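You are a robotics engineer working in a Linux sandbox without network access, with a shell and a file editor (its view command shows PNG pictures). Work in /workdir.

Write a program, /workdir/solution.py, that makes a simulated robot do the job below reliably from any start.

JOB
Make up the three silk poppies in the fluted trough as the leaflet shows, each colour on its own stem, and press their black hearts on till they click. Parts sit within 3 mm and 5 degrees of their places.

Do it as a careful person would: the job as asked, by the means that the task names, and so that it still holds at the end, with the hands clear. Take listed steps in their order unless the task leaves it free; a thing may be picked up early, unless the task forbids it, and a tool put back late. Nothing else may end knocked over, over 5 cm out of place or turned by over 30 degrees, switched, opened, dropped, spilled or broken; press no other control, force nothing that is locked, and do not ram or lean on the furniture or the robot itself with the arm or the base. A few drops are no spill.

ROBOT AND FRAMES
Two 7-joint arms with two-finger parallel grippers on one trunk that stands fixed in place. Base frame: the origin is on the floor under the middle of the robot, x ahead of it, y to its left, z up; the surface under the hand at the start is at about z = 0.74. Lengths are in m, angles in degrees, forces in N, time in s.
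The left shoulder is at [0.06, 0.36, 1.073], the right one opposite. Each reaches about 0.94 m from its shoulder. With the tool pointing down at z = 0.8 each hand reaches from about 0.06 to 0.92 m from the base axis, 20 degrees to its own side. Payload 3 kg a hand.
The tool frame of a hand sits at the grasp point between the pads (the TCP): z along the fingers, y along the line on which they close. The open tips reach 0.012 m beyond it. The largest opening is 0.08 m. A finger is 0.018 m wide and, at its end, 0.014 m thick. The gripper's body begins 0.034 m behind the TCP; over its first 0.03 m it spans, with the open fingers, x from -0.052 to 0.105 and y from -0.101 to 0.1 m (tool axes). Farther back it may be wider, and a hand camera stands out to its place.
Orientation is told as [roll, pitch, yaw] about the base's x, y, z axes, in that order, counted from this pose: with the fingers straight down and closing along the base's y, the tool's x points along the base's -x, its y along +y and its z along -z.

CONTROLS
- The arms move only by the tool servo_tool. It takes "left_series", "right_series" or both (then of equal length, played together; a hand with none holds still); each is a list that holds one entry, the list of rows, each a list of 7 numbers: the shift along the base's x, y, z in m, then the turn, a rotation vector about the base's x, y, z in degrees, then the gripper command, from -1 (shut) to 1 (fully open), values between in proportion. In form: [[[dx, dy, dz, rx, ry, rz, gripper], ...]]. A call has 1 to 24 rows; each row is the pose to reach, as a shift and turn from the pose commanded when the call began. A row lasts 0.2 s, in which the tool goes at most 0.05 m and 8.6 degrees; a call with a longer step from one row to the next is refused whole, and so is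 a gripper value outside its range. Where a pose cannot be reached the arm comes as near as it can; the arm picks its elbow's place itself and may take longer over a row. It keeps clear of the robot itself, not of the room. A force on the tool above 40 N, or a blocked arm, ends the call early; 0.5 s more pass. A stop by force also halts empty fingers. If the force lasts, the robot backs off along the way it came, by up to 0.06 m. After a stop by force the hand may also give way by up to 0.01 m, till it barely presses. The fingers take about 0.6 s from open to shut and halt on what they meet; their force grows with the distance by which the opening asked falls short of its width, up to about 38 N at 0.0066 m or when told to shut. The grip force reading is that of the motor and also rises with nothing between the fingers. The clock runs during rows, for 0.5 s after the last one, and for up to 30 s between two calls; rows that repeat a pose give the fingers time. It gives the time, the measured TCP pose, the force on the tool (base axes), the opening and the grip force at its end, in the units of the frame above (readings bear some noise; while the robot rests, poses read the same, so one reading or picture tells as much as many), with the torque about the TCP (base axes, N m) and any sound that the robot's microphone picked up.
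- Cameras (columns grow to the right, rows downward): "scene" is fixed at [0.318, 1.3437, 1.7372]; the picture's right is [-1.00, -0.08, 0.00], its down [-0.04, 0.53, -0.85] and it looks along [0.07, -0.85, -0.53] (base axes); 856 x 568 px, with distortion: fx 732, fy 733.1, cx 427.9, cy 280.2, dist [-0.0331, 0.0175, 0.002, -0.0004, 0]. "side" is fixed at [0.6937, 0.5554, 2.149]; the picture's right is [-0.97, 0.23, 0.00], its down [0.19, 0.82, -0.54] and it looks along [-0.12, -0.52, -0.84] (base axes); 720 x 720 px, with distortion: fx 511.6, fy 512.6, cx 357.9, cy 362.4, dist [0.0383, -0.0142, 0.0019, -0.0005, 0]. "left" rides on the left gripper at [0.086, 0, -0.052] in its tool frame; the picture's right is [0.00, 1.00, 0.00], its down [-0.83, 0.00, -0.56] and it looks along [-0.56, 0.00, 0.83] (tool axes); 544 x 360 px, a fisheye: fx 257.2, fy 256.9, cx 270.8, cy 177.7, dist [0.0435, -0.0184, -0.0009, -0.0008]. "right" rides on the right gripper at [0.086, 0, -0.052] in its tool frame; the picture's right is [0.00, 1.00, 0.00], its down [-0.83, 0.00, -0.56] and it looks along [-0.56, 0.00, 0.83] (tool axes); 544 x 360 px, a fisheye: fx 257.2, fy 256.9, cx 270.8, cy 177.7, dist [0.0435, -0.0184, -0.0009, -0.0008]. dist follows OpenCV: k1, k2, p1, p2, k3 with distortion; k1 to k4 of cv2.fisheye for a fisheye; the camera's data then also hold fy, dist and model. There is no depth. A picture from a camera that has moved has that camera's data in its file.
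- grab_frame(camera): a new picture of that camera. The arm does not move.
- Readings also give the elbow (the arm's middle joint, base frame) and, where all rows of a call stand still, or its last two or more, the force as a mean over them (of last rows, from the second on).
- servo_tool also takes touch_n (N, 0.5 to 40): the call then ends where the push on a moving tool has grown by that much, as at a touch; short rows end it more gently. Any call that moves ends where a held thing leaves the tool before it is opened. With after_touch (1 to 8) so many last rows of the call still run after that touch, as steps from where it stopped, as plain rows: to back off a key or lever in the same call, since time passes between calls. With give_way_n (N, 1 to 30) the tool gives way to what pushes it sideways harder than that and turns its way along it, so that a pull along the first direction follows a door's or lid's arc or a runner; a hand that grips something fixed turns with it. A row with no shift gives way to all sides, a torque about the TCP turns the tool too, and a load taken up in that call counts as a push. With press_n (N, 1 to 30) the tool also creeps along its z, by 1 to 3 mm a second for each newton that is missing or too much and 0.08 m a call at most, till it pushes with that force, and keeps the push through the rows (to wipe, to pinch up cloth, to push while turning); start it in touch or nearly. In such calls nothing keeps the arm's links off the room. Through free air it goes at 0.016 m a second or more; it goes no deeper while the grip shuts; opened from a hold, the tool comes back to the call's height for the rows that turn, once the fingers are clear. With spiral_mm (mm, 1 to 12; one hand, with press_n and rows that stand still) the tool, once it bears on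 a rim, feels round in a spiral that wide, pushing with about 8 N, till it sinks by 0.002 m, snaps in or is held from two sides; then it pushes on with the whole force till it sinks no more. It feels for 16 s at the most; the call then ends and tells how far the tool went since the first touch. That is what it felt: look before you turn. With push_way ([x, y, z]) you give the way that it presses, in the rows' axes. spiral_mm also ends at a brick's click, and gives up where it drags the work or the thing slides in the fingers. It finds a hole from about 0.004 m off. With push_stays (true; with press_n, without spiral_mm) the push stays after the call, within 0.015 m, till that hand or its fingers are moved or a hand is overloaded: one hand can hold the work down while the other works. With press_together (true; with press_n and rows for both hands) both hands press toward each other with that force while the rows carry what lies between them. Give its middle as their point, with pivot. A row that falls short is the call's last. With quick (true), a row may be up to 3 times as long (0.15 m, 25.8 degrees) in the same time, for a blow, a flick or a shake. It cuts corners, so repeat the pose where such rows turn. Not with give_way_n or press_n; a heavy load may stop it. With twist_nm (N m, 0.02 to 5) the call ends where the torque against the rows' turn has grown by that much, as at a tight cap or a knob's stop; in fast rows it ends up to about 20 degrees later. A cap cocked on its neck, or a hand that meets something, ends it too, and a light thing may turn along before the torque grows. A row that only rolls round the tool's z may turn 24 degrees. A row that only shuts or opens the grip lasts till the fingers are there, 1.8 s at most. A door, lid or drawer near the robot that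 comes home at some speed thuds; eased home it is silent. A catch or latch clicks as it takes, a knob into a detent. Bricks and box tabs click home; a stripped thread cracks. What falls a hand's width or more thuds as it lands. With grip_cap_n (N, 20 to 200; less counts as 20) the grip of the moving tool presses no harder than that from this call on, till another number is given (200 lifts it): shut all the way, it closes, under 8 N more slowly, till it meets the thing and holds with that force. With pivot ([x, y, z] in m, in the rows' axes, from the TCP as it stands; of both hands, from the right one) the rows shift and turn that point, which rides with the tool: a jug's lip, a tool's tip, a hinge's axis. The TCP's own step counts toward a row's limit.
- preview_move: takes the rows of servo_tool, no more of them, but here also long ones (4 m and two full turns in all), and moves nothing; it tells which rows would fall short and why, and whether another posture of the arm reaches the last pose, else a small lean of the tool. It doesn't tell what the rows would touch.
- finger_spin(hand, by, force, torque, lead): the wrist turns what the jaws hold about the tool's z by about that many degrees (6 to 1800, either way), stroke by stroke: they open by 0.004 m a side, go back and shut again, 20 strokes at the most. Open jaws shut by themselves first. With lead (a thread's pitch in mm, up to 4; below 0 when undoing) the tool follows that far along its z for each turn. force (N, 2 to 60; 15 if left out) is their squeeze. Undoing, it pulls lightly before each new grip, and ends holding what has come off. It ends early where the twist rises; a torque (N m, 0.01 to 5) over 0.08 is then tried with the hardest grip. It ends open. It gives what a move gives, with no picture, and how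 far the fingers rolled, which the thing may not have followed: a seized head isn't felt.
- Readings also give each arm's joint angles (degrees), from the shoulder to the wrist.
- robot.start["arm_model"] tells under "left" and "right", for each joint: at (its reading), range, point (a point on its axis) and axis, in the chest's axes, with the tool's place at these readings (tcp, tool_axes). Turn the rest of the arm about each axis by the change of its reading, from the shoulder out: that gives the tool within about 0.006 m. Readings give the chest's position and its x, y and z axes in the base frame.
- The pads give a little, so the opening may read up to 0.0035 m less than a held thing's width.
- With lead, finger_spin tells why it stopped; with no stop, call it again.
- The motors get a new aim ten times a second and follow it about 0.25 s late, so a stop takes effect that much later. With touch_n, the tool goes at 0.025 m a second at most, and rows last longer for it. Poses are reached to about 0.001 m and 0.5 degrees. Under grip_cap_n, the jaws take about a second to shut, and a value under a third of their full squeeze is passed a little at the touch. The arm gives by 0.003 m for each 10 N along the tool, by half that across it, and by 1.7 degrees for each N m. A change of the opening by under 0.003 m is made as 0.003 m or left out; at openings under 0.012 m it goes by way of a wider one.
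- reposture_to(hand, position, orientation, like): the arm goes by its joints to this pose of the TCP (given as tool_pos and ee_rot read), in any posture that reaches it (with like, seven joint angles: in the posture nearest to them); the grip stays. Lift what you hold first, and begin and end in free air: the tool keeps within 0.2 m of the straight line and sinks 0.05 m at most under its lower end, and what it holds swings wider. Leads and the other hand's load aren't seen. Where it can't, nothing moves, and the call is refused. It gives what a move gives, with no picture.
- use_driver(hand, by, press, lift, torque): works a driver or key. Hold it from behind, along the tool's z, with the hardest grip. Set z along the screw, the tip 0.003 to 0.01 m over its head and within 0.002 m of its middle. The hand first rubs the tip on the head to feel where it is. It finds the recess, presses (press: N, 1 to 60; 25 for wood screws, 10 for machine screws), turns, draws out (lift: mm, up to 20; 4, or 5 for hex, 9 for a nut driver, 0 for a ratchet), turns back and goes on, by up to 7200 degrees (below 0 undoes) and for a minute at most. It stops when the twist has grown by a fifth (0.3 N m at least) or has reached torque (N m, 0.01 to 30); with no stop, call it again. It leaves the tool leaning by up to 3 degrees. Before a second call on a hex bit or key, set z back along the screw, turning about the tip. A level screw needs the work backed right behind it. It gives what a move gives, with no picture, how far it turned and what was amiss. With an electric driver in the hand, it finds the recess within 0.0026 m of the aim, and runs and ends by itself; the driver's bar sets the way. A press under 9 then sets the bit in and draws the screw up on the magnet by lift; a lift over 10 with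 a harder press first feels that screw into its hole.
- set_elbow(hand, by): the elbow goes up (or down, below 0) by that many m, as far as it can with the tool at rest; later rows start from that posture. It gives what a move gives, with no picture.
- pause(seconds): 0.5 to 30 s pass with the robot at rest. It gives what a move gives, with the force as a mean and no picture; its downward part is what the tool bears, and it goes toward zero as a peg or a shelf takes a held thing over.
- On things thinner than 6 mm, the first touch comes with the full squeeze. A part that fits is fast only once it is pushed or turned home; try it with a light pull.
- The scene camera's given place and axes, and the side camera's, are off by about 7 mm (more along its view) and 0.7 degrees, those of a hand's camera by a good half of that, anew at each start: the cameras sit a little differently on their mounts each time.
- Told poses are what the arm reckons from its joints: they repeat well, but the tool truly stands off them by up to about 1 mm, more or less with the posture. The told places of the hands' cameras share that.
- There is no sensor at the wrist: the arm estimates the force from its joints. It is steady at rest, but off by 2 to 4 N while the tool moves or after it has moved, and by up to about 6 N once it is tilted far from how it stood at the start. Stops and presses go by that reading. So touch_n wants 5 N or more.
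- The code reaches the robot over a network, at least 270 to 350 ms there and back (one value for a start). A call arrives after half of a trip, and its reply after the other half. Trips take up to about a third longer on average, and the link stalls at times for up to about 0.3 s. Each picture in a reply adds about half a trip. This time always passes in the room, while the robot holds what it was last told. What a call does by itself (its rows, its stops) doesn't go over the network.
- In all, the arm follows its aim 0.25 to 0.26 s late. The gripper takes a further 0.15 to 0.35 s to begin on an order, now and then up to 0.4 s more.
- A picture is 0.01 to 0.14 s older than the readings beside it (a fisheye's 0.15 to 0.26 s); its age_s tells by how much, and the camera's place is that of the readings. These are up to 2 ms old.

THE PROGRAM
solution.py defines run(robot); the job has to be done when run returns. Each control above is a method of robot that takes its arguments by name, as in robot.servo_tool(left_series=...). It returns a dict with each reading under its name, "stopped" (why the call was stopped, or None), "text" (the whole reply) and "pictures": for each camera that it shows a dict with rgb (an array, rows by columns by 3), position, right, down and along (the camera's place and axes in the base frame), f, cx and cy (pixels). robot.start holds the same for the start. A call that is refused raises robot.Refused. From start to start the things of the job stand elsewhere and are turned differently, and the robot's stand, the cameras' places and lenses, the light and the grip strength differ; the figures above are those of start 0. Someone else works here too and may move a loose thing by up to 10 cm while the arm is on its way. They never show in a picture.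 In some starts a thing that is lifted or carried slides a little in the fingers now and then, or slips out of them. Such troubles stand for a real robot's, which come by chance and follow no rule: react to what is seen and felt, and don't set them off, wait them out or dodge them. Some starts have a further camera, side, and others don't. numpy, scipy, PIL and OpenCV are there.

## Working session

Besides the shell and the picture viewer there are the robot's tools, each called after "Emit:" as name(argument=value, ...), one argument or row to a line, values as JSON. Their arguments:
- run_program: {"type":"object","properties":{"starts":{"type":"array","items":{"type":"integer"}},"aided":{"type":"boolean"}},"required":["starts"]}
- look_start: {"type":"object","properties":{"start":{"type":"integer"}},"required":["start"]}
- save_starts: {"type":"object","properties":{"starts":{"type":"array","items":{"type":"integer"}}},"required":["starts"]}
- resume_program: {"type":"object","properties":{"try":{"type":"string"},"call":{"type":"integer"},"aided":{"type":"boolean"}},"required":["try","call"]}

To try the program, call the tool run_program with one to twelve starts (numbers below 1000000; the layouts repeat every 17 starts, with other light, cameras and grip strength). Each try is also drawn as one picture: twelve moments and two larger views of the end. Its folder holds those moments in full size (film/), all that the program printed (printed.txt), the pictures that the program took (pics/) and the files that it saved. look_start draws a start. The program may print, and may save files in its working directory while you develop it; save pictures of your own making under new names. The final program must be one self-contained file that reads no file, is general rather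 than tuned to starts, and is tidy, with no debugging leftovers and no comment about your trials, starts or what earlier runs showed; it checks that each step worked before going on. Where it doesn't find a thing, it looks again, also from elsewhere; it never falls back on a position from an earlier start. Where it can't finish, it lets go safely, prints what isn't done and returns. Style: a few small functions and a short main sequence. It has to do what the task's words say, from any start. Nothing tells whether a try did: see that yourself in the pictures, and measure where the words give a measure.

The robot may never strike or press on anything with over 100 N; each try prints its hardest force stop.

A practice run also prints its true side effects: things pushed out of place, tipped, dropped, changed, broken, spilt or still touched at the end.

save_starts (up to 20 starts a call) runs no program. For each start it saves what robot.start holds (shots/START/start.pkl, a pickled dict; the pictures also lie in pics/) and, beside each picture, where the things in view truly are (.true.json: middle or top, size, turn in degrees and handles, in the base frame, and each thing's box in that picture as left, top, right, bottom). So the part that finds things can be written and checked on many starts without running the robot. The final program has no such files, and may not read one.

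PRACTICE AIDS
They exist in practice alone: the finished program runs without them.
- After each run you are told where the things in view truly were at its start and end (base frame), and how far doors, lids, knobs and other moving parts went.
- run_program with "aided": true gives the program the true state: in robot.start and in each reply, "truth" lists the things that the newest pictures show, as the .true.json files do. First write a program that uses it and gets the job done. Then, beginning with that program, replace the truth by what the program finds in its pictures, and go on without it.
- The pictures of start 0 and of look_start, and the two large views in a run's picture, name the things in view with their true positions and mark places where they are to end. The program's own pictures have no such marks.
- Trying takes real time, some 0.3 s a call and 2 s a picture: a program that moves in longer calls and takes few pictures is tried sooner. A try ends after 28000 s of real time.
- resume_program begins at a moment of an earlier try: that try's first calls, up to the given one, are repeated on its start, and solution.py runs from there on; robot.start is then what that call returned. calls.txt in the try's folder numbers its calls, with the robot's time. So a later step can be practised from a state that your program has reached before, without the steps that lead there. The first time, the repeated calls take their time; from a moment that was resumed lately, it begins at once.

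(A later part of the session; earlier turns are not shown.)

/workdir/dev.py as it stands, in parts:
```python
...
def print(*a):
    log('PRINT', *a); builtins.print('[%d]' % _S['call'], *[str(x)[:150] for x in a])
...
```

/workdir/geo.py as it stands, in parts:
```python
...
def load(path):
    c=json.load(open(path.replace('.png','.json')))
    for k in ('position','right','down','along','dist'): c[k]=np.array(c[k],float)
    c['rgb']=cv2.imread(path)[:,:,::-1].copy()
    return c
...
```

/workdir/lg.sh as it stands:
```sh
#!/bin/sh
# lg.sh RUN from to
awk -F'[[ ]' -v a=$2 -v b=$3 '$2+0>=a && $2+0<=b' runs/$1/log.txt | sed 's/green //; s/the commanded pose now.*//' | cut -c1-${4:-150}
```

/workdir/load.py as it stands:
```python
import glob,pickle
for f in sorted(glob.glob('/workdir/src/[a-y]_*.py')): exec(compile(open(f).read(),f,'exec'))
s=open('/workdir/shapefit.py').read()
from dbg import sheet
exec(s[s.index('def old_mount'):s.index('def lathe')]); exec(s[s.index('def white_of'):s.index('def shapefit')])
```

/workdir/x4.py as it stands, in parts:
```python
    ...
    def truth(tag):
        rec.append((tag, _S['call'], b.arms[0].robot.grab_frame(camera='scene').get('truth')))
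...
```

Emit:
run_program(
  starts=[306,307,308,309,311,312,314,317,319,320],
  aided=true,
)

```text
start 306: the program ran to its end; ended at 998 s after 464 calls; force stops 0; side effects: none; picture: runs/039_start306/film.png
truly, at the start (base frame, m): fluted trough middle [0.754, -0.054, 0.767], turned -71.0 degrees; short stem middle [0.86, 0.198, 0.812], turned -90.0 degrees; leaf pair middle [0.802, 0.16, 0.748], turned -65.0 degrees; flower calyx middle [0.645, 0.033, 0.744], turned -36.0 degrees; wide petal ring middle [0.875, -0.28, 0.748], turned -72.0 degrees; small petal cup middle [0.784, -0.439, 0.751], turned -49.0 degrees; long stem middle [0.86, 0.299, 0.842], turned -90.0 degrees; leaf pair middle [0.784, 0.252, 0.748], turned -49.0 degrees; flower calyx middle [0.642, 0.237, 0.744], turned -45.0 degrees; wide petal ring middle [0.774, -0.328, 0.748], turned -58.0 degrees; small petal cup middle [0.626, -0.242, 0.751], turned -56.0 degrees; medium stem middle [0.86, 0.247, 0.827], turned -90.0 degrees; leaf pair middle [0.851, 0.37, 0.748], turned 28.0 degrees; flower calyx middle [0.686, 0.237, 0.744], turned -30.0 degrees; wide petal ring middle [0.882, -0.156, 0.748], turned -39.0 degrees; small petal cup middle [0.582, -0.315, 0.751], turned -9.0 degrees
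truly, at the end (base frame, m): fluted trough middle [0.695, -0.013, 0.767], turned -70.0 degrees; short stem middle [0.666, 0.067, 0.826], turned -102.0 degrees; leaf pair middle [0.666, 0.067, 0.83], turned -46.0 degrees; flower calyx middle [0.724, -0.092, 0.901], turned -14.0 degrees; wide petal ring middle [0.875, -0.28, 0.748], turned -72.0 degrees; small petal cup middle [0.784, -0.439, 0.751], turned -49.0 degrees; long stem middle [0.695, -0.013, 0.856], turned -114.0 degrees; leaf pair middle [0.725, -0.092, 0.842], turned -45.0 degrees; flower calyx middle [0.695, -0.013, 0.931], turned -71.0 degrees; wide petal ring middle [0.774, -0.328, 0.748], turned -58.0 degrees; small petal cup middle [0.626, -0.242, 0.751], turned -56.0 degrees; medium stem middle [0.724, -0.093, 0.841], turned 165.0 degrees; leaf pair middle [0.695, -0.013, 0.854], turned -46.0 degrees; flower calyx middle [0.666, 0.067, 0.871], turned -37.0 degrees; wide petal ring middle [0.882, -0.156, 0.748], turned -39.0 degrees; small petal cup middle [0.582, -0.315, 0.751], turned -9.0 degrees
[187] the leaves of the red poppy: the green leaves sits too badly in the fingers
[206] the leaves of the red poppy: the green leaves is not where it was
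[349] the ring of the blue poppy: the trough was in the way and has been slid aside
[366] the ring of the blue poppy: the right hand has no room where it should go
[367] the ring of the blue poppy: the right hand has no clear way
[387] the ring of the blue poppy: the right hand has no room where it should go
[406] the ring of the blue poppy: the right hand has no room where it should go
[407] the ring of the blue poppy: the right hand has no clear way
[427] the ring of the blue poppy: the right hand has no room where it should go
[428] the ring of the blue poppy: the right hand has no clear way
[447] the ring of the blue poppy: the right hand has no room where it should go
[447] Not done: the ring of the blue poppy, and what comes after it.
[448] taking the hands clear: the right hand has no clear way
calls 464 sim 998.1 real 1384 me lo sh le T-2 le T2 _ le T2 ca ca ca SLIDE

start 307: the program ran to its end; ended at 3879 s after 1443 calls; force stops 0; side effects: none; picture: runs/039_start307/film.png
truly, at the start (base frame, m): fluted trough middle [0.799, -0.043, 0.767], turned -76.0 degrees; short stem middle [0.86, 0.198, 0.812], turned -90.0 degrees; leaf pair middle [0.776, 0.145, 0.748], turned -75.0 degrees; flower calyx middle [0.719, 0.172, 0.744], turned -102.0 degrees; wide petal ring middle [0.874, -0.225, 0.748], turned -92.0 degrees; small petal cup middle [0.607, -0.33, 0.751], turned -54.0 degrees; long stem middle [0.86, 0.299, 0.842], turned -90.0 degrees; leaf pair middle [0.8, 0.265, 0.748], turned -13.0 degrees; flower calyx middle [0.647, 0.251, 0.744], turned -2.0 degrees; wide petal ring middle [0.781, -0.43, 0.748], turned -58.0 degrees; small petal cup middle [0.673, -0.206, 0.751], turned -12.0 degrees; medium stem middle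 [0.86, 0.247, 0.827], turned -90.0 degrees; leaf pair middle [0.768, 0.363, 0.748], turned -12.0 degrees; flower calyx middle [0.689, 0.315, 0.744], turned 4.0 degrees; wide petal ring middle [0.797, -0.245, 0.748], turned 6.0 degrees; small petal cup middle [0.678, -0.371, 0.751], turned -5.0 degrees
truly, at the end (base frame, m): fluted trough middle [0.858, -0.043, 0.767], turned -110.0 degrees; short stem middle [0.886, 0.038, 0.826], turned -140.0 degrees; leaf pair middle [0.886, 0.038, 0.83], turned -85.0 degrees; flower calyx middle [0.829, -0.123, 0.901], turned -135.0 degrees; wide petal ring middle [0.642, -0.054, 0.748], turned -106.0 degrees; small petal cup middle [0.607, -0.33, 0.751], turned -54.0 degrees; long stem middle [0.858, -0.043, 0.856], turned -147.0 degrees; leaf pair middle [0.857, -0.043, 0.854], turned 93.0 degrees; flower calyx middle [0.858, -0.042, 0.931], turned -32.0 degrees; wide petal ring middle [0.858, -0.043, 0.944], turned -37.0 degrees; small petal cup middle [0.673, -0.206, 0.751], turned -12.0 degrees; medium stem middle [0.83, -0.123, 0.841], turned 0.0 degrees; leaf pair middle [0.83, -0.123, 0.842], turned 121.0 degrees; flower calyx middle [0.886, 0.037, 0.871], turned -74.0 degrees; wide petal ring middle [0.83, -0.123, 0.914], turned 35.0 degrees; small petal cup middle [0.678, -0.371, 0.751], turned -5.0 degrees
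[225] the leaves of the cream poppy: the deep green tip for leaves is not where it was
[337] the calyx of the blue poppy: the green calyx is not where it was
[631] the ring of the red poppy: no grip will do
[757] the ring of the red poppy: no grip will do
[885] the ring of the red poppy: no grip will do
[1012] the ring of the red poppy: no grip will do
[1139] the ring of the red poppy: no grip will do
[1267] the ring of the red poppy: no grip will do
[1394] the ring of the red poppy: no grip will do
[1437] the ring of the red poppy: the right arm stopped: stopped in row 1 (right hand): the held thing left the tool; the commanded pose is now the measured 
[1439] the ring of the red poppy: the red ring has left the fingers
[1439] Not done: the ring of the red poppy, and what comes after it.
calls 1443 sim 3878.5 real 13028 me me lo sh _ le T-56 T-60 T-71 T-13 _ _ le T-2 le T-3 ca _ ca ca ri riX ri _ _ _ _ _ _ _ _ _ _ _ _ _ _ _ _ _ _ _ _ _ _ _ _ _ _ _ _ _ _ _ _ _ _ _ _ _ _ _ _ _ _ _ _ _ _ _ _ _ _

start 308: the program ran to its end; ended at 1659 s after 848 calls; force stops 0; side effects: none; picture: runs/039_start308/film.png
truly, at the start (base frame, m): fluted trough middle [0.777, -0.034, 0.767], turned -91.0 degrees; short stem middle [0.86, 0.198, 0.812], turned -90.0 degrees; leaf pair middle [0.8, 0.159, 0.748], turned -62.0 degrees; flower calyx middle [0.709, 0.18, 0.744], turned -92.0 degrees; wide petal ring middle [0.84, -0.313, 0.748], turned -72.0 degrees; small petal cup middle [0.672, -0.437, 0.751], turned -42.0 degrees; long stem middle [0.86, 0.299, 0.842], turned -90.0 degrees; leaf pair middle [0.745, 0.275, 0.748], turned -5.0 degrees; flower calyx middle [0.589, 0.167, 0.744], turned -13.0 degrees; wide petal ring middle [0.785, -0.446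, 0.748], turned -54.0 degrees; small petal cup middle [0.622, -0.138, 0.751], turned -49.0 degrees; medium stem middle [0.86, 0.247, 0.827], turned -90.0 degrees; leaf pair middle [0.873, 0.38, 0.748], turned -3.0 degrees; flower calyx middle [0.811, 0.26, 0.744], turned -11.0 degrees; wide petal ring middle [0.77, -0.206, 0.748], turned -11.0 degrees; small petal cup middle [0.666, -0.284, 0.751], turned 6.0 degrees
truly, at the end (base frame, m): fluted trough middle [0.777, -0.034, 0.767], turned -91.0 degrees; short stem middle [0.778, 0.051, 0.826], turned -114.0 degrees; leaf pair middle [0.779, 0.051, 0.83], turned 116.0 degrees; flower calyx middle [0.773, -0.033, 0.931], turned -114.0 degrees; wide petal ring middle [0.778, 0.05, 0.884], turned -163.0 degrees; small petal cup middle [0.778, 0.05, 0.892], turned -56.0 degrees; long stem middle [0.775, -0.033, 0.856], turned -96.0 degrees; leaf pair middle [0.775, -0.119, 0.842], turned -68.0 degrees; flower calyx middle [0.775, -0.119, 0.901], turned -43.0 degrees; wide petal ring middle [0.773, -0.033, 0.944], turned -18.0 degrees; small petal cup middle [0.772, -0.032, 0.952], turned -55.0 degrees; medium stem middle [0.775, -0.119, 0.841], turned 172.0 degrees; leaf pair middle [0.775, -0.033, 0.854], turned -66.0 degrees; flower calyx middle [0.778, 0.05, 0.871], turned -63.0 degrees; wide petal ring middle [0.775, -0.119, 0.914], turned -19.0 degrees; small petal cup middle [0.775, -0.119, 0.922], turned 89.0 degrees
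[200] the leaves of the red poppy: the green leaves sits too badly in the fingers
[209] the leaves of the red poppy: the left arm stopped: stopped in row 5 (left hand): the held thing left the tool; the commanded pose is now the measured 
calls 848 sim 1658.6 real 2275 meX me(1.2,0) lo sh le T2 le T11 E1 _ E0 le ca ca ca ri(1.2,0) ri _ ri cu cu _ cu he he he L0 CLICK L1 P-3 L1 L8 NOCLICK L6 CLICK L2 L1 CLICK L1 P41 L1 P4 L1 L1 P-3 L1 L3 L1

start 309: the program ran to its end; ended at 1231 s after 663 calls; force stops 0; side effects: none; picture: runs/039_start309/film.png
truly, at the start (base frame, m): fluted trough middle [0.731, -0.046, 0.767], turned -102.0 degrees; short stem middle [0.86, 0.198, 0.812], turned -90.0 degrees; leaf pair middle [0.76, 0.159, 0.748], turned -63.0 degrees; flower calyx middle [0.673, 0.182, 0.744], turned -81.0 degrees; wide petal ring middle [0.822, -0.33, 0.748], turned -73.0 degrees; small petal cup middle [0.611, -0.379, 0.751], turned -54.0 degrees; long stem middle [0.86, 0.299, 0.842], turned -90.0 degrees; leaf pair middle [0.754, 0.245, 0.748], turned -14.0 degrees; flower calyx middle [0.628, 0.179, 0.744], turned 0.0 degrees; wide petal ring middle [0.84, -0.448, 0.748], turned -62.0 degrees; small petal cup middle [0.608, -0.112, 0.751], turned -4.0 degrees; medium stem middle [0.86, 0.247, 0.827], turned -90.0 degrees; leaf pair middle [0.657, 0.348, 0.748], turned 5.0 degrees; flower calyx middle [0.773, 0.302, 0.744], turned -15.0 degrees; wide petal ring middle [0.78, -0.239, 0.748], turned -34.0 degrees; small petal cup middle [0.659, -0.304, 0.751], turned 34.0 degrees
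truly, at the end (base frame, m): fluted trough middle [0.731, -0.046, 0.767], turned -102.0 degrees; short stem middle [0.749, 0.037, 0.826], turned -123.0 degrees; leaf pair middle [0.749, 0.037, 0.83], turned -76.0 degrees; flower calyx middle [0.748, 0.037, 0.871], turned 156.0 degrees; wide petal ring middle [0.748, 0.037, 0.884], turned -174.0 degrees; small petal cup middle [0.748, 0.037, 0.892], turned -138.0 degrees; long stem middle [0.731, -0.046, 0.856], turned -111.0 degrees; leaf pair middle [0.731, -0.046, 0.854], turned -77.0 degrees; flower calyx middle [0.731, -0.046, 0.931], turned -41.0 degrees; wide petal ring middle [0.731, -0.046, 0.944], turned -31.0 degrees; small petal cup middle [0.731, -0.046, 0.952], turned 9.0 degrees; medium stem middle [0.714, -0.129, 0.841], turned 168.0 degrees; leaf pair middle [0.714, -0.129, 0.842], turned -76.0 degrees; flower calyx middle [0.714, -0.129, 0.901], turned -82.0 degrees; wide petal ring middle [0.714, -0.13, 0.914], turned -30.0 degrees; small petal cup middle [0.714, -0.129, 0.922], turned 79.0 degrees
[311] the ring of the cream poppy: the cream ring is not where it was
calls 663 sim 1230.8 real 1870 me lo sh le T2 le le T3 ca(-1.2,0) ca ca ri ri ri cu cu cu(1.2,0) heX he he he L1 CLICK L1 L1 CLICK L0 L1 CLICK L0 L1 L1 L0

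start 311: the program ran to its end; ended at 1424 s after 786 calls; force stops 0; side effects: poppy heart2 on the floor; picture: runs/039_start311/film.png
truly, at the start (base frame, m): fluted trough middle [0.721, -0.039, 0.767], turned -87.0 degrees; short stem middle [0.86, 0.198, 0.812], turned -90.0 degrees; leaf pair middle [0.808, 0.081, 0.748], turned -69.0 degrees; flower calyx middle [0.655, 0.184, 0.744], turned -92.0 degrees; wide petal ring middle [0.815, -0.313, 0.748], turned -75.0 degrees; small petal cup middle [0.692, -0.405, 0.751], turned -89.0 degrees; long stem middle [0.86, 0.299, 0.842], turned -90.0 degrees; leaf pair middle [0.785, 0.22, 0.748], turned -17.0 degrees; flower calyx middle [0.569, 0.168, 0.744], turned -19.0 degrees; wide petal ring middle [0.853, -0.422, 0.748], turned -19.0 degrees; small petal cup middle [0.584, -0.208, 0.751], turned -48.0 degrees; medium stem middle [0.86, 0.247, 0.827], turned -90.0 degrees; leaf pair middle [0.785, 0.352, 0.748], turned 25.0 degrees; flower calyx middle [0.648, 0.274, 0.744], turned -30.0 degrees; wide petal ring middle [0.874, -0.193, 0.748], turned 27.0 degrees; small petal cup middle [0.699, -0.346, 0.751], turned -15.0 degrees
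truly, at the end (base frame, m): fluted trough middle [0.686, -0.078, 0.767], turned -84.0 degrees; short stem middle [0.678, 0.006, 0.826], turned -117.0 degrees; leaf pair middle [0.678, 0.005, 0.83], turned -59.0 degrees; flower calyx middle [0.695, -0.163, 0.901], turned -126.0 degrees; wide petal ring middle [0.678, 0.006, 0.884], turned 132.0 degrees; small petal cup middle [0.677, 0.006, 0.892], turned -119.0 degrees; long stem middle [0.685, -0.076, 0.856], turned -114.0 degrees; leaf pair middle [0.695, -0.163, 0.842], turned -56.0 degrees; flower calyx middle [0.684, -0.075, 0.931], turned -29.0 degrees; wide petal ring middle [0.684, -0.074, 0.944], turned 57.0 degrees; small petal cup middle [0.684, -0.074, 0.952], turned -49.0 degrees; medium stem middle [0.695, -0.163, 0.841], turned -161.0 degrees; leaf pair middle [0.685, -0.077, 0.854], turned -51.0 degrees; flower calyx middle [0.678, 0.005, 0.871], turned -93.0 degrees; wide petal ring middle [0.695, -0.163, 0.914], turned 61.0 degrees; small petal cup middle [0.695, -0.163, 0.922], turned 24.0 degrees
[169] the leaves of the red poppy: the trough was in the way and has been slid aside
[366] the ring of the blue poppy: the trough was in the way and has been slid aside
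[626] the heart of the red poppy: the left arm stopped: stopped in row 8 (left hand): the held thing left the tool; the commanded pose is now the measured o
[646] the heart of the red poppy: the black heart is not where it seemed to be
[668] the heart of the red poppy: the black heart is not where it seemed to be
[689] the heart of the red poppy: the black heart is not where it seemed to be
[710] the heart of the red poppy: the black heart is not where it seemed to be
[727] the heart of the red poppy: the left hand has no room where it should go
[743] the heart of the red poppy: the left hand has no room where it should go
[762] the heart of the red poppy: the black heart is not where it seemed to be
[783] the heart of the red poppy: the black heart is not where it seemed to be
[783] Not done: the heart of the red poppy, and what comes after it.
calls 786 sim 1423.5 real 1967 me lo sh le T2 le SLIDE le T-9 ca caX caX ca(-1.2,0) ca SLIDE ri(1.2,0) ri ri cu cu cu he(-1.2,0) heX he

start 312: the program ran to its end; ended at 1461 s after 740 calls; force stops 0; side effects: none; picture: runs/039_start312/film.png
truly, at the start (base frame, m): fluted trough middle [0.782, -0.044, 0.767], turned -91.0 degrees; short stem middle [0.86, 0.198, 0.812], turned -90.0 degrees; leaf pair middle [0.794, 0.134, 0.748], turned -91.0 degrees; flower calyx middle [0.714, 0.056, 0.744], turned -87.0 degrees; wide petal ring middle [0.829, -0.309, 0.748], turned -79.0 degrees; small petal cup middle [0.609, -0.425, 0.751], turned -86.0 degrees; long stem middle [0.86, 0.299, 0.842], turned -90.0 degrees; leaf pair middle [0.804, 0.249, 0.748], turned -64.0 degrees; flower calyx middle [0.715, 0.231, 0.744], turned -60.0 degrees; wide petal ring middle [0.897, -0.43, 0.748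], turned -33.0 degrees; small petal cup middle [0.615, -0.184, 0.751], turned -51.0 degrees; medium stem middle [0.86, 0.247, 0.827], turned -90.0 degrees; leaf pair middle [0.787, 0.397, 0.748], turned 4.0 degrees; flower calyx middle [0.594, 0.176, 0.744], turned -10.0 degrees; wide petal ring middle [0.811, -0.212, 0.748], turned -3.0 degrees; small petal cup middle [0.653, -0.262, 0.751], turned -13.0 degrees
truly, at the end (base frame, m): fluted trough middle [0.782, -0.044, 0.767], turned -91.0 degrees; short stem middle [0.783, 0.042, 0.826], turned -109.0 degrees; leaf pair middle [0.782, -0.044, 0.854], turned -66.0 degrees; flower calyx middle [0.783, 0.042, 0.871], turned -101.0 degrees; wide petal ring middle [0.783, 0.042, 0.884], turned -98.0 degrees; small petal cup middle [0.783, 0.042, 0.892], turned -127.0 degrees; long stem middle [0.782, -0.044, 0.856], turned -116.0 degrees; leaf pair middle [0.783, 0.042, 0.83], turned -67.0 degrees; flower calyx middle [0.782, -0.044, 0.931], turned -67.0 degrees; wide petal ring middle [0.782, -0.044, 0.944], turned 52.0 degrees; small petal cup middle [0.782, -0.044, 0.952], turned -54.0 degrees; medium stem middle [0.781, -0.129, 0.841], turned -179.0 degrees; leaf pair middle [0.781, -0.128, 0.842], turned -67.0 degrees; flower calyx middle [0.781, -0.128, 0.901], turned -23.0 degrees; wide petal ring middle [0.781, -0.128, 0.914], turned -19.0 degrees; small petal cup middle [0.781, -0.129, 0.922], turned 90.0 degrees
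[438] the cup of the red poppy: the red cup is not where it was
calls 740 sim 1461.2 real 1986 me lo sh le le T-3 le T5 ca ca ca ri(1.2,0) ri(1.2,0) _ ri cu cu _ cu he he he L7 CLICK L0 P45 L5 CLICK L1 P5 L1 L4 CLICK L1 L0 CLICK L1 L2 L1 L0

start 314: the program ran to its end; ended at 1300 s after 694 calls; force stops 0; side effects: none; picture: runs/039_start314/film.png
truly, at the start (base frame, m): fluted trough middle [0.75, -0.033, 0.767], turned -103.0 degrees; short stem middle [0.86, 0.198, 0.812], turned -90.0 degrees; leaf pair middle [0.765, 0.154, 0.748], turned -70.0 degrees; flower calyx middle [0.582, 0.125, 0.744], turned -60.0 degrees; wide petal ring middle [0.887, -0.284, 0.748], turned -107.0 degrees; small petal cup middle [0.584, -0.434, 0.751], turned -87.0 degrees; long stem middle [0.86, 0.299, 0.842], turned -90.0 degrees; leaf pair middle [0.786, 0.241, 0.748], turned -33.0 degrees; flower calyx middle [0.682, 0.129, 0.744], turned -10.0 degrees; wide petal ring middle [0.867, -0.455, 0.748], turned -25.0 degrees; small petal cup middle [0.596, -0.165, 0.751], turned -7.0 degrees; medium stem middle [0.86, 0.247, 0.827], turned -90.0 degrees; leaf pair middle [0.744, 0.382, 0.748], turned 7.0 degrees; flower calyx middle [0.721, 0.298, 0.744], turned 8.0 degrees; wide petal ring middle [0.778, -0.217, 0.748], turned 11.0 degrees; small petal cup middle [0.8, -0.375, 0.751], turned 37.0 degrees
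truly, at the end (base frame, m): fluted trough middle [0.75, -0.033, 0.767], turned -103.0 degrees; short stem middle [0.77, 0.049, 0.826], turned -123.0 degrees; leaf pair middle [0.77, 0.049, 0.83], turned -78.0 degrees; flower calyx middle [0.731, -0.116, 0.901], turned -111.0 degrees; wide petal ring middle [0.77, 0.049, 0.884], turned -174.0 degrees; small petal cup middle [0.77, 0.049, 0.892], turned -66.0 degrees; long stem middle [0.75, -0.034, 0.856], turned -113.0 degrees; leaf pair middle [0.75, -0.034, 0.854], turned -79.0 degrees; flower calyx middle [0.751, -0.034, 0.931], turned -28.0 degrees; wide petal ring middle [0.75, -0.034, 0.944], turned 41.0 degrees; small petal cup middle [0.75, -0.034, 0.952], turned 3.0 degrees; medium stem middle [0.731, -0.116, 0.841], turned 156.0 degrees; leaf pair middle [0.731, -0.116, 0.842], turned -78.0 degrees; flower calyx middle [0.77, 0.049, 0.871], turned -55.0 degrees; wide petal ring middle [0.731, -0.116, 0.914], turned -31.0 degrees; small petal cup middle [0.731, -0.116, 0.922], turned 77.0 degrees
[338] the ring of the red poppy: the red ring is not where it was
calls 694 sim 1299.7 real 1923 me lo sh le T-10 le le T3 ca ca ca(-1.2,0) ri ri _ ri cu cu _ cu he(-1.2,0) he(-1.2,0) he L2 CLICK L2 L0 CLICK L1 L1 CLICK L1 L2 L1 L0

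start 317: the program ran to its end; ended at 1215 s after 659 calls; force stops 0; side effects: none; picture: runs/039_start317/film.png
truly, at the start (base frame, m): fluted trough middle [0.725, -0.049, 0.767], turned -79.0 degrees; short stem middle [0.86, 0.198, 0.812], turned -90.0 degrees; leaf pair middle [0.757, 0.166, 0.748], turned -80.0 degrees; flower calyx middle [0.611, 0.113, 0.744], turned -100.0 degrees; wide petal ring middle [0.754, -0.317, 0.748], turned -89.0 degrees; small petal cup middle [0.584, -0.414, 0.751], turned -53.0 degrees; long stem middle [0.86, 0.299, 0.842], turned -90.0 degrees; leaf pair middle [0.772, 0.251, 0.748], turned -27.0 degrees; flower calyx middle [0.658, 0.138, 0.744], turned -55.0 degrees; wide petal ring middle [0.812, -0.432, 0.748], turned -48.0 degrees; small petal cup middle [0.596, -0.16, 0.751], turned -67.0 degrees; medium stem middle [0.86, 0.247, 0.827], turned -90.0 degrees; leaf pair middle [0.682, 0.392, 0.748], turned 34.0 degrees; flower calyx middle [0.639, 0.316, 0.744], turned 3.0 degrees; wide petal ring middle [0.801, -0.235, 0.748], turned -21.0 degrees; small petal cup middle [0.712, -0.245, 0.751], turned 15.0 degrees
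truly, at the end (base frame, m): fluted trough middle [0.725, -0.049, 0.767], turned -79.0 degrees; short stem middle [0.709, 0.035, 0.826], turned -111.0 degrees; leaf pair middle [0.709, 0.035, 0.83], turned -53.0 degrees; flower calyx middle [0.725, -0.049, 0.931], turned -136.0 degrees; wide petal ring middle [0.709, 0.034, 0.884], turned 136.0 degrees; small petal cup middle [0.709, 0.034, 0.892], turned -114.0 degrees; long stem middle [0.725, -0.049, 0.856], turned -107.0 degrees; leaf pair middle [0.725, -0.049, 0.854], turned -54.0 degrees; flower calyx middle [0.709, 0.034, 0.871], turned -22.0 degrees; wide petal ring middle [0.725, -0.049, 0.944], turned -82.0 degrees; small petal cup middle [0.725, -0.049, 0.952], turned -43.0 degrees; medium stem middle [0.741, -0.132, 0.841], turned -162.0 degrees; leaf pair middle [0.741, -0.132, 0.842], turned -55.0 degrees; flower calyx middle [0.741, -0.132, 0.901], turned -37.0 degrees; wide petal ring middle [0.741, -0.132, 0.914], turned -80.0 degrees; small petal cup middle [0.741, -0.132, 0.922], turned 26.0 degrees
calls 659 sim 1214.8 real 1896 me lo sh le T2 le T7 le T-4 ca ca ca ri ri ri cu(1.2,0) cu cu he he(-1.2,0) he(-1.2,0) L1 CLICK L2 L8 CLICK L1 L1 CLICK L1 L1 L1 P-3 L1 L1

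start 319: the program ran to its end; ended at 1311 s after 701 calls; force stops 0; side effects: none; picture: runs/039_start319/film.png
truly, at the start (base frame, m): fluted trough middle [0.757, -0.04, 0.767], turned -94.0 degrees; short stem middle [0.86, 0.198, 0.812], turned -90.0 degrees; leaf pair middle [0.843, 0.087, 0.748], turned -93.0 degrees; flower calyx middle [0.648, 0.153, 0.744], turned -62.0 degrees; wide petal ring middle [0.798, -0.306, 0.748], turned -85.0 degrees; small petal cup middle [0.714, -0.462, 0.751], turned -108.0 degrees; long stem middle [0.86, 0.299, 0.842], turned -90.0 degrees; leaf pair middle [0.796, 0.186, 0.748], turned -34.0 degrees; flower calyx middle [0.614, 0.223, 0.744], turned -43.0 degrees; wide petal ring middle [0.897, -0.447, 0.748], turned -58.0 degrees; small petal cup middle [0.652, -0.214, 0.751], turned -21.0 degrees; medium stem middle [0.86, 0.247, 0.827], turned -90.0 degrees; leaf pair middle [0.838, 0.369, 0.748], turned 4.0 degrees; flower calyx middle [0.678, 0.258, 0.744], turned -31.0 degrees; wide petal ring middle [0.802, -0.227, 0.748], turned -7.0 degrees; small petal cup middle [0.761, -0.377, 0.751], turned 18.0 degrees
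truly, at the end (base frame, m): fluted trough middle [0.752, -0.041, 0.767], turned -93.0 degrees; short stem middle [0.757, 0.044, 0.826], turned -117.0 degrees; leaf pair middle [0.756, 0.044, 0.83], turned -69.0 degrees; flower calyx middle [0.752, -0.041, 0.931], turned -63.0 degrees; wide petal ring middle [0.757, 0.044, 0.884], turned -164.0 degrees; small petal cup middle [0.757, 0.044, 0.892], turned 161.0 degrees; long stem middle [0.751, -0.041, 0.856], turned -29.0 degrees; leaf pair middle [0.746, -0.126, 0.842], turned -70.0 degrees; flower calyx middle [0.757, 0.044, 0.871], turned -96.0 degrees; wide petal ring middle [0.752, -0.041, 0.944], turned -21.0 degrees; small petal cup middle [0.752, -0.041, 0.952], turned -55.0 degrees; medium stem middle [0.747, -0.126, 0.841], turned -172.0 degrees; leaf pair middle [0.752, -0.041, 0.854], turned 111.0 degrees; flower calyx middle [0.747, -0.126, 0.901], turned -87.0 degrees; wide petal ring middle [0.747, -0.126, 0.914], turned -22.0 degrees; small petal cup middle [0.746, -0.126, 0.922], turned 85.0 degrees
[179] the leaves of the red poppy: the trough was in the way and has been slid aside
calls 701 sim 1310.8 real 1960 me lo sh le T2 le T18 SLIDE le T2 ca(1.2,0) ca(-1.2,0) ca ri ri(1.2,0) ri cu cu cu he he he SLIDE L1 CLICK L0 L5 CLICK L1 P54 L4 CLICK L1 L1 CLICK L1 L0 L0 L1

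start 320: the program ran to its end; ended at 1279 s after 687 calls; force stops 0; side effects: none; picture: runs/039_start320/film.png
truly, at the start (base frame, m): fluted trough middle [0.727, -0.051, 0.767], turned -102.0 degrees; short stem middle [0.86, 0.198, 0.812], turned -90.0 degrees; leaf pair middle [0.862, 0.083, 0.748], turned -40.0 degrees; flower calyx middle [0.604, 0.075, 0.744], turned -36.0 degrees; wide petal ring middle [0.767, -0.321, 0.748], turned -65.0 degrees; small petal cup middle [0.572, -0.418, 0.751], turned -70.0 degrees; long stem middle [0.86, 0.299, 0.842], turned -90.0 degrees; leaf pair middle [0.744, 0.205, 0.748], turned -48.0 degrees; flower calyx middle [0.787, 0.108, 0.744], turned -30.0 degrees; wide petal ring middle [0.749, -0.447, 0.748], turned 0.0 degrees; small petal cup middle [0.604, -0.194, 0.751], turned -16.0 degrees; medium stem middle [0.86, 0.247, 0.827], turned -90.0 degrees; leaf pair middle [0.779, 0.283, 0.748], turned 3.0 degrees; flower calyx middle [0.682, 0.304, 0.744], turned -5.0 degrees; wide petal ring middle [0.856, -0.151, 0.748], turned -7.0 degrees; small petal cup middle [0.78, -0.218, 0.751], turned -2.0 degrees
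truly, at the end (base frame, m): fluted trough middle [0.726, -0.052, 0.767], turned -101.0 degrees; short stem middle [0.742, 0.032, 0.826], turned -125.0 degrees; leaf pair middle [0.741, 0.032, 0.83], turned -79.0 degrees; flower calyx middle [0.726, -0.052, 0.931], turned -52.0 degrees; wide petal ring middle [0.742, 0.032, 0.884], turned -172.0 degrees; small petal cup middle [0.742, 0.032, 0.892], turned -137.0 degrees; long stem middle [0.726, -0.052, 0.856], turned -110.0 degrees; leaf pair middle [0.726, -0.052, 0.854], turned -77.0 degrees; flower calyx middle [0.741, 0.032, 0.871], turned 21.0 degrees; wide petal ring middle [0.726, -0.053, 0.944], turned 43.0 degrees; small petal cup middle [0.726, -0.052, 0.952], turned 6.0 degrees; medium stem middle [0.708, -0.135, 0.841], turned -152.0 degrees; leaf pair middle [0.708, -0.135, 0.842], turned -75.0 degrees; flower calyx middle [0.707, -0.135, 0.902], turned -71.0 degrees; wide petal ring middle [0.707, -0.135, 0.914], turned -30.0 degrees; small petal cup middle [0.707, -0.136, 0.922], turned -66.0 degrees
[273] the ring of the blue poppy: the trough was in the way and has been slid aside
calls 687 sim 1278.9 real 1969 me lo sh le T12 le le ca ca ca SLIDE ri ri ri(1.2,0) cuX cu(2.4,0) cu cu he he he SLIDE L3 CLICK L0 L6 CLICK L2 L1 CLICK L1 L0 L2 L1
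```

```bash
cd /workdir
./lg.sh 039_start306 330 410 230 | cut -c1-260
```

```text
[330 642s]   grip calyx 3 [0.1, -0.0, -14.7] rot[0.2, -0.3, 20.0] d [-0.0, 0.1, -0.0] share 0.90 gap 17.6 sag 0.6
[330 642s]   locate deep tip for calyx 3 [726.0, 25.5, 894.0] y0.0 l0.0 d [-0.5, 0.5, -0.0] share 0.82
[332 644s]   grip calyx 4 [0.0, 0.0, -14.7] rot[0.2, 0.2, 20.0] d [-0.0, 0.0, 0.0] share 0.88 gap 17.6 sag 0.6
[332 644s]   locate deep tip for calyx 4 [726.1, 25.6, 894.2] y0.0 l0.0 d [-0.5, 0.5, 0.2] share 0.84
[334 648s]    lag -0.2 F [-0.6, -0.4, -0.4]
[335 649s]   PECK calyx (0, 0)
[339 655s]   SEAT calyx dz -0.2 share 0.84 yaw err 0.0
[339 655s] PICK blue ring right [884.4, -158.0, 740.0] y28.4 l0.0 h0 t20 room 0 score 1.2
[339 655s] SLIDE [-60.0, 40.0, 0.0] (np.float64(4.634838111953595), 'left', (np.float64(-71.24061295883871), np.float64(44.0)))
[341 681s]   locate foam 1 [753.0, -55.8, 740.1] y-71.1 l0.0 d [-0.5, -0.2, 0.1] share 0.91
[347 698s]    elbow left
[349 699s]   locate foam 1 [694.4, -14.0, 740.1] y-70.0 l0.0 d [0.9, 1.6, 0.1] share 0.88
[349 699s] PRINT the ring of the blue poppy: the trough was in the way and has been slid aside
[362 720s] SURVEY trough [694.9, -13.8, 740.0] y-70.2 l0.0 | blue ring [882.0, -157.9, 739.9] y33.9 l0.0; cream ring [773.9, -329.7, 740.5] y13.9 l0.0; red ring [874.2, -282.3, 740.3] y-0.3 l0.0; blue cup [581.4, -315.2, 740.4] y6
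[362 720s] PICK blue ring right [882.0, -157.9, 739.9] y33.9 l0.0 h-114 t-40 room 0 score 10.0
[366 742s] PRINT the ring of the blue poppy: the right hand has no room where it should go
[367 744s] PRINT the ring of the blue poppy: the right hand has no clear way
[382 770s] SURVEY trough [694.9, -13.8, 740.0] y-70.2 l0.0 | blue ring [882.5, -157.6, 740.1] y33.2 l0.0; cream ring [773.9, -329.9, 740.4] y13.5 l0.0; red ring [874.7, -282.3, 740.2] y-0.1 l0.0; blue cup [581.7, -315.2, 740.0] y6
[382 770s] PICK blue ring right [882.5, -157.6, 740.1] y33.2 l0.0 h-115 t-40 room 0 score 10.2
[387 794s] PRINT the ring of the blue poppy: the right hand has no room where it should go
[402 822s] SURVEY trough [694.9, -13.8, 740.0] y-70.2 l0.0 | blue ring [881.6, -158.0, 740.0] y33.3 l0.0; cream ring [773.7, -329.5, 740.3] y13.4 l0.0; red ring [874.2, -282.3, 740.2] y-0.4 l0.0; blue cup [581.4, -315.0, 740.1] y6
[402 822s] PICK blue ring right [881.6, -158.0, 740.0] y33.3 l0.0 h-115 t-40 room 0 score 9.8
[406 845s] PRINT the ring of the blue poppy: the right hand has no room where it should go
[407 847s] PRINT the ring of the blue poppy: the right hand has no clear way
[409 852s]    elbow right
```

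```bash
cd /workdir && ./lg.sh 039_start307 160 345 170 | grep -v "lag\|elbow\|  grip" | head -70; echo ...; ./lg.sh 039_start307 500 560 170 | grep -v "lag\|elbow"
```

```text
[160 282s]   locate deep tip for leaves 3 [818.0, -125.8, 923.8] y0.0 l0.0 d [-0.7, -0.0, -0.2] share 0.86
[162 284s]   locate deep tip for leaves 4 [818.1, -125.8, 923.8] y0.0 l0.0 d [-0.6, -0.0, -0.2] share 0.88
[165 289s]   PECK leaves (0, 0)
[169 297s]   SEAT leaves dz -1.4 share 0.34 yaw err 56.8
[176 312s]   TWIST medium stem -56.8 h-5 t5
[178 314s]   SEAT leaves dz 0.7 share 0.31 yaw err 60.2
[185 328s]   TWIST medium stem -60.2 h-8 t5
[187 330s]   SEAT leaves dz 2.4 share 0.45 yaw err 71.3
[194 346s]   TWIST medium stem -71.3 h-19 t5
[196 349s]   SEAT leaves dz 1.2 share 0.42 yaw err 13.9
[203 362s]   TWIST medium stem -13.9 h38 t5
[205 364s]   SEAT leaves dz -0.7 share 0.39 yaw err 58.3
[205 364s] PICK leaves left [799.1, 264.6, 739.0] y167.0 l0.0 h-9 t20 room 23 score 25.2
[212 387s]   locate leaves 3 [800.9, 265.0, 740.8] y167.0 l0.0 d [1.8, 0.4, 1.8] share 0.71
[217 394s]  DROP [798.1, -42.4, 934.0] y129.1 l0.0 h-47 t20 room 23
[223 402s]   locate deep tip for leaves 3 [813.1, -31.7, 956.9] y0.0 l0.0 d [15.0, 10.7, 2.9] share 0.22
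[225 405s] PRINT the leaves of the cream poppy: the deep tip for leaves is not where it was
[233 419s] SURVEY trough [855.5, -45.3, 740.0] y-109.4 l0.0 | leaves [800.9, 265.0, 740.0] y167.0 l0.0; green leaves [774.8, 143.8, 739.4] y105.0 l0.0; green calyx [717.4
[233 419s]  DROP [640.0, -60.0, 740.0] y140.0 l0.0 h-36 t20 room 23
[238 440s] PICK leaves right [640.0, -60.0, 740.5] y140.0 l0.0 h20 t30 room 21 score 12.1
[245 464s]   locate leaves 3 [638.8, -59.6, 740.8] y139.5 l0.0 d [-1.2, 0.4, 0.3] share 0.68
[250 473s]  DROP [660.0, 50.0, 740.0] y-172.0 l0.0 h33 t30 room 22
[255 483s] PICK leaves right [660.0, 50.0, 740.5] y-172.0 l0.0 h-48 t25 room 20 score 11.9
[261 502s]   locate leaves 3 [659.6, 47.6, 740.7] y-175.1 l0.0 d [-0.4, -2.4, 0.2] share 0.77
[266 512s]  DROP [857.2, -45.7, 934.0] y-84.4 l0.0 h46 t25 room 22
[272 520s]   locate deep tip for leaves 3 [855.0, -46.8, 953.5] y0.0 l0.0 d [-2.2, -1.1, -0.5] share 0.67
[274 523s]   locate deep tip for leaves 4 [854.5, -47.1, 953.8] y0.0 l0.0 d [-2.7, -1.4, -0.2] share 0.68
[277 528s]   PECK leaves (0, 0)
[281 536s]   SEAT leaves dz -0.4 share 0.59 yaw err 2.6
[288 549s]   TWIST long stem -2.6 h16 t25
[290 552s]   SEAT leaves dz -0.1 share 0.64 yaw err -1.2
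[290 552s] PICK leaves left [774.8, 143.8, 739.4] y105.0 l0.0 h-31 t30 room 19 score 10.5
[297 573s]   locate leaves 3 [776.7, 144.8, 740.8] y104.6 l0.0 d [1.9, 1.0, 1.5] share 0.67
[302 582s]  DROP [885.7, 34.2, 874.0] y95.6 l0.0 h-41 t30 room 13
[308 590s]   locate deep tip for leaves 3 [886.9, 36.9, 892.6] y0.0 l0.0 d [1.2, 2.8, -1.4] share 0.81
[310 592s]   locate deep tip for leaves 4 [887.1, 37.0, 892.5] y0.0 l0.0 d [1.3, 2.9, -1.5] share 0.82
[313 597s]   PECK leaves (0, 0)
[319 604s]   SEAT leaves dz -3.2 share 0.55 yaw err 3.2
[326 617s]   TWIST short stem -3.2 h-41 t35
[330 621s]   SEAT leaves dz -3.8 share 0.59 yaw err -1.0
[330 621s] PICK calyx right [717.4, 170.7, 739.3] y0.6 l0.0 h41 t25 room 22 score 24.8
[337 647s] PRINT the calyx of the blue poppy: the calyx is not where it was
...
[504 970s]   PECK cream ring None
[510 975s]   grip cream ring 3 [-0.3, -0.1, -16.3] rot[-0.4, -0.3, -72.1] d [0.0, -0.0, -0.0] share 0.70 gap 53.8 sag 0.2
[510 975s]   locate deep tip for ring 3 [857.5, -42.1, 952.8] y0.0 l0.0 d [0.4, 3.5, -1.2] share 0.77
[512 978s]   grip cream ring 4 [-0.4, -0.1, -16.3] rot[-0.4, -0.1, -72.1] d [0.0, -0.0, -0.0] share 0.71 gap 53.8 sag 0.2
[512 978s]   locate deep tip for ring 4 [857.3, -42.3, 953.2] y0.0 l0.0 d [0.2, 3.4, -0.8] share 0.79
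[515 983s]   PECK cream ring (0, 0)
[519 989s]   SEAT cream ring dz 0.8 share 0.81 yaw err 1.0
[519 989s] PICK red ring right [872.4, -227.2, 739.9] y52.7 l0.0 h65 t20 room 15 score 3.2
[525 1028s]   locate red ring 3 [873.4, -224.6, 740.4] y-92.1 l0.0 d [1.0, 2.6, 0.5] share 0.79
[529 1034s]   grip red ring 1 [-0.1, -0.0, -17.5] rot[0.4, 0.0, -156.2] d [-0.0, -0.0, -0.2] share 0.64 gap 55.9 sag 0.2
[530 1036s]  DROP [640.0, -60.0, 740.0] y-128.0 l0.0 h28 t20 room 23
[532 1041s]   grip red ring 1 [-0.1, 0.1, -17.6] rot[0.3, 0.2, -156.5] d [0.0, 0.1, -0.1] share 0.68 gap 55.9 sag 0.2
[535 1047s] PICK red ring right [640.0, -60.0, 740.5] y-128.0 l0.0 h16 t15 room 24 score 3.9
[541 1084s]   locate red ring 3 [639.0, -60.3, 741.2] y-128.1 l0.0 d [-1.0, -0.3, 0.7] share 0.84
[545 1091s]   grip red ring 1 [-0.1, 0.1, -16.5] rot[-0.1, -0.1, -144.1] d [-0.0, 0.1, -0.9] share 0.61 gap 53.8 sag 0.2
[546 1093s]  DROP [640.0, -60.0, 740.0] y-116.0 l0.0 h28 t15 room 24
[548 1094s]   grip red ring 1 [-0.1, -0.0, -16.6] rot[-0.3, -0.0, -144.2] d [-0.0, -0.1, -0.1] share 0.72 gap 53.8 sag 0.3
[551 1100s] PICK red ring right [640.0, -60.0, 740.5] y-116.0 l0.0 h28 t15 room 24 score 3.9
[557 1137s]   locate red ring 3 [640.8, -59.7, 740.5] y-115.8 l0.0 d [0.8, 0.3, -0.0] share 0.84
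```

```bash
cd /workdir && ./lg.sh 039_start307 140 170 170 | grep -v "lag\|elbow"; python3 vf.py 039_start307 list | awk '$2>=165 && $2<=205'; python3 - <<'E'
import pickle
T,S=pickle.load(open('/workdir/runs/039_start307/truth.pkl','rb'))
for c in sorted(T):
    if 150<c<225:
        t=T[c]; t=t['things'] if isinstance(t,dict) else t
        print(c,[(x['name'][:6],x['centre'],x['yaw'],x['tilt']) for x in t if 'trough' in x['name'] or ('leaf' in x['name'] and x['centre'][2]>0.8) or 'medium' in x['name']])
E
```

```text
[141 240s] PICK leaves right [640.0, -60.0, 740.5] y144.0 l0.0 h-32 t15 room 22 score 24.3
[149 267s]   locate leaves 3 [638.2, -60.3, 741.1] y144.2 l0.0 d [-1.8, -0.3, 0.6] share 0.74
[153 272s]   grip leaves 1 [-0.1, -0.4, -19.5] rot[0.5, -0.2, 177.2] d [0.0, -0.5, -1.0] share 0.54 gap 14.3 sag 0.1
[154 274s]  DROP [818.7, -125.8, 904.0] y129.1 l0.0 h-48 t15 room 22
[160 282s]   grip leaves 3 [-0.2, -0.7, -19.4] rot[0.6, 0.2, 177.6] d [-0.0, -0.3, 0.1] share 0.49 gap 14.3 sag 0.1
[160 282s]   locate deep tip for leaves 3 [818.0, -125.8, 923.8] y0.0 l0.0 d [-0.7, -0.0, -0.2] share 0.86
[162 284s]   grip leaves 4 [-0.2, -0.8, -19.4] rot[0.6, 0.0, 177.8] d [-0.0, -0.1, -0.0] share 0.51 gap 14.3 sag 0.1
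[162 284s]   locate deep tip for leaves 4 [818.1, -125.8, 923.8] y0.0 l0.0 d [-0.6, -0.0, -0.2] share 0.88
[165 289s]   PECK leaves (0, 0)
[169 297s]   SEAT leaves dz -1.4 share 0.34 yaw err 56.8
70 169 check_seat leaves [169] 0.34
71 178 check_seat leaves [178] 0.31
72 187 check_seat leaves [187] 0.45
73 196 check_seat leaves [196] 0.42
74 205 check_seat leaves [205] 0.39
153 [('fluted', [0.799, -0.043, 0.767], -76.0, 0), ('medium', [0.819, -0.125, 0.841], -170.0, 0)]
156 [('fluted', [0.799, -0.043, 0.767], -76.0, 0), ('medium', [0.819, -0.125, 0.841], -170.0, 0), ('leaf p', [0.836, -0.149, 1.032], -52.0, 0)]
158 [('fluted', [0.799, -0.043, 0.767], -76.0, 0), ('medium', [0.819, -0.125, 0.841], -170.0, 0), ('leaf p', [0.831, -0.108, 0.967], -52.0, 0)]
160 [('fluted', [0.799, -0.043, 0.767], -76.0, 0), ('medium', [0.819, -0.125, 0.841], -170.0, 0), ('leaf p', [0.794, -0.149, 0.968], -52.0, 0)]
162 [('fluted', [0.799, -0.043, 0.767], -76.0, 0), ('medium', [0.819, -0.125, 0.841], -170.0, 0), ('leaf p', [0.82, -0.125, 0.94], -52.0, 0)]
169 [('fluted', [0.799, -0.043, 0.767], -76.0, 0), ('medium', [0.819, -0.125, 0.841], -170.0, 0), ('leaf p', [0.82, -0.125, 0.842], -43.0, 0)]
178 [('fluted', [0.837, -0.039, 0.767], -99.0, 0), ('medium', [0.825, -0.124, 0.841], 138.0, 0), ('leaf p', [0.826, -0.123, 0.842], -96.0, 0)]
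187 [('fluted', [0.837, -0.039, 0.767], -99.0, 0), ('medium', [0.825, -0.123, 0.841], 77.0, 0), ('leaf p', [0.825, -0.123, 0.842], -161.0, 0)]
196 [('fluted', [0.858, -0.043, 0.767], -109.0, 0), ('medium', [0.83, -0.123, 0.841], 12.0, 0), ('leaf p', [0.83, -0.122, 0.842], 134.0, 0)]
205 [('fluted', [0.858, -0.043, 0.767], -110.0, 0), ('medium', [0.83, -0.123, 0.841], 0.0, 0), ('leaf p', [0.83, -0.122, 0.842], 121.0, 0)]
208 [('fluted', [0.858, -0.043, 0.767], -110.0, 0), ('medium', [0.83, -0.123, 0.841], 0.0, 0), ('leaf p', [0.83, -0.122, 0.842], 121.0, 0)]
210 [('fluted', [0.858, -0.043, 0.767], -110.0, 0), ('medium', [0.83, -0.123, 0.841], 0.0, 0), ('leaf p', [0.83, -0.122, 0.842], 121.0, 0)]
212 [('fluted', [0.858, -0.043, 0.767], -110.0, 0), ('medium', [0.83, -0.123, 0.841], 0.0, 0), ('leaf p', [0.83, -0.122, 0.842], 121.0, 0)]
216 [('fluted', [0.858, -0.043, 0.767], -110.0, 0), ('medium', [0.83, -0.123, 0.841], 0.0, 0), ('leaf p', [0.83, -0.122, 0.842], 121.0, 0)]
219 [('fluted', [0.858, -0.043, 0.767], -110.0, 0), ('leaf p', [0.792, -0.049, 1.065], -51.0, 0), ('medium', [0.83, -0.123, 0.841], 0.0, 0), ('leaf p', [0.83, -0.122, 0.842], 121.0, 0)]
221 [('fluted', [0.858, -0.043, 0.767], -110.0, 0), ('leaf p', [0.823, -0.018, 0.998], -51.0, 0), ('medium', [0.83, -0.123, 0.841], 0.0, 0), ('leaf p', [0.83, -0.122, 0.842], 121.0, 0)]
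223 [('fluted', [0.858, -0.043, 0.767], -110.0, 0), ('leaf p', [0.772, -0.066, 0.998], -51.0, 0), ('medium', [0.83, -0.123, 0.841], 0.0, 0), ('leaf p', [0.83, -0.122, 0.842], 121.0, 0)]
```

```bash
cd /workdir && SZ=360 python3 vf.py 039_start307 70 71 72 && cp v/o.png v/a.png && COLS=2 python3 vf.py 039_start307 p169 p178 && python3 -c "
import cv2,numpy as np
a=cv2.imread('v/a.png');b=cv2.imread('v/o.png');w=max(a.shape[1],b.shape[1])
cv2.imwrite('v/o.png',np.vstack([np.pad(x,((0,0),(0,w-x.shape[1]),(0,0))) for x in (a,b)]))"
```

```text
(no output)
```

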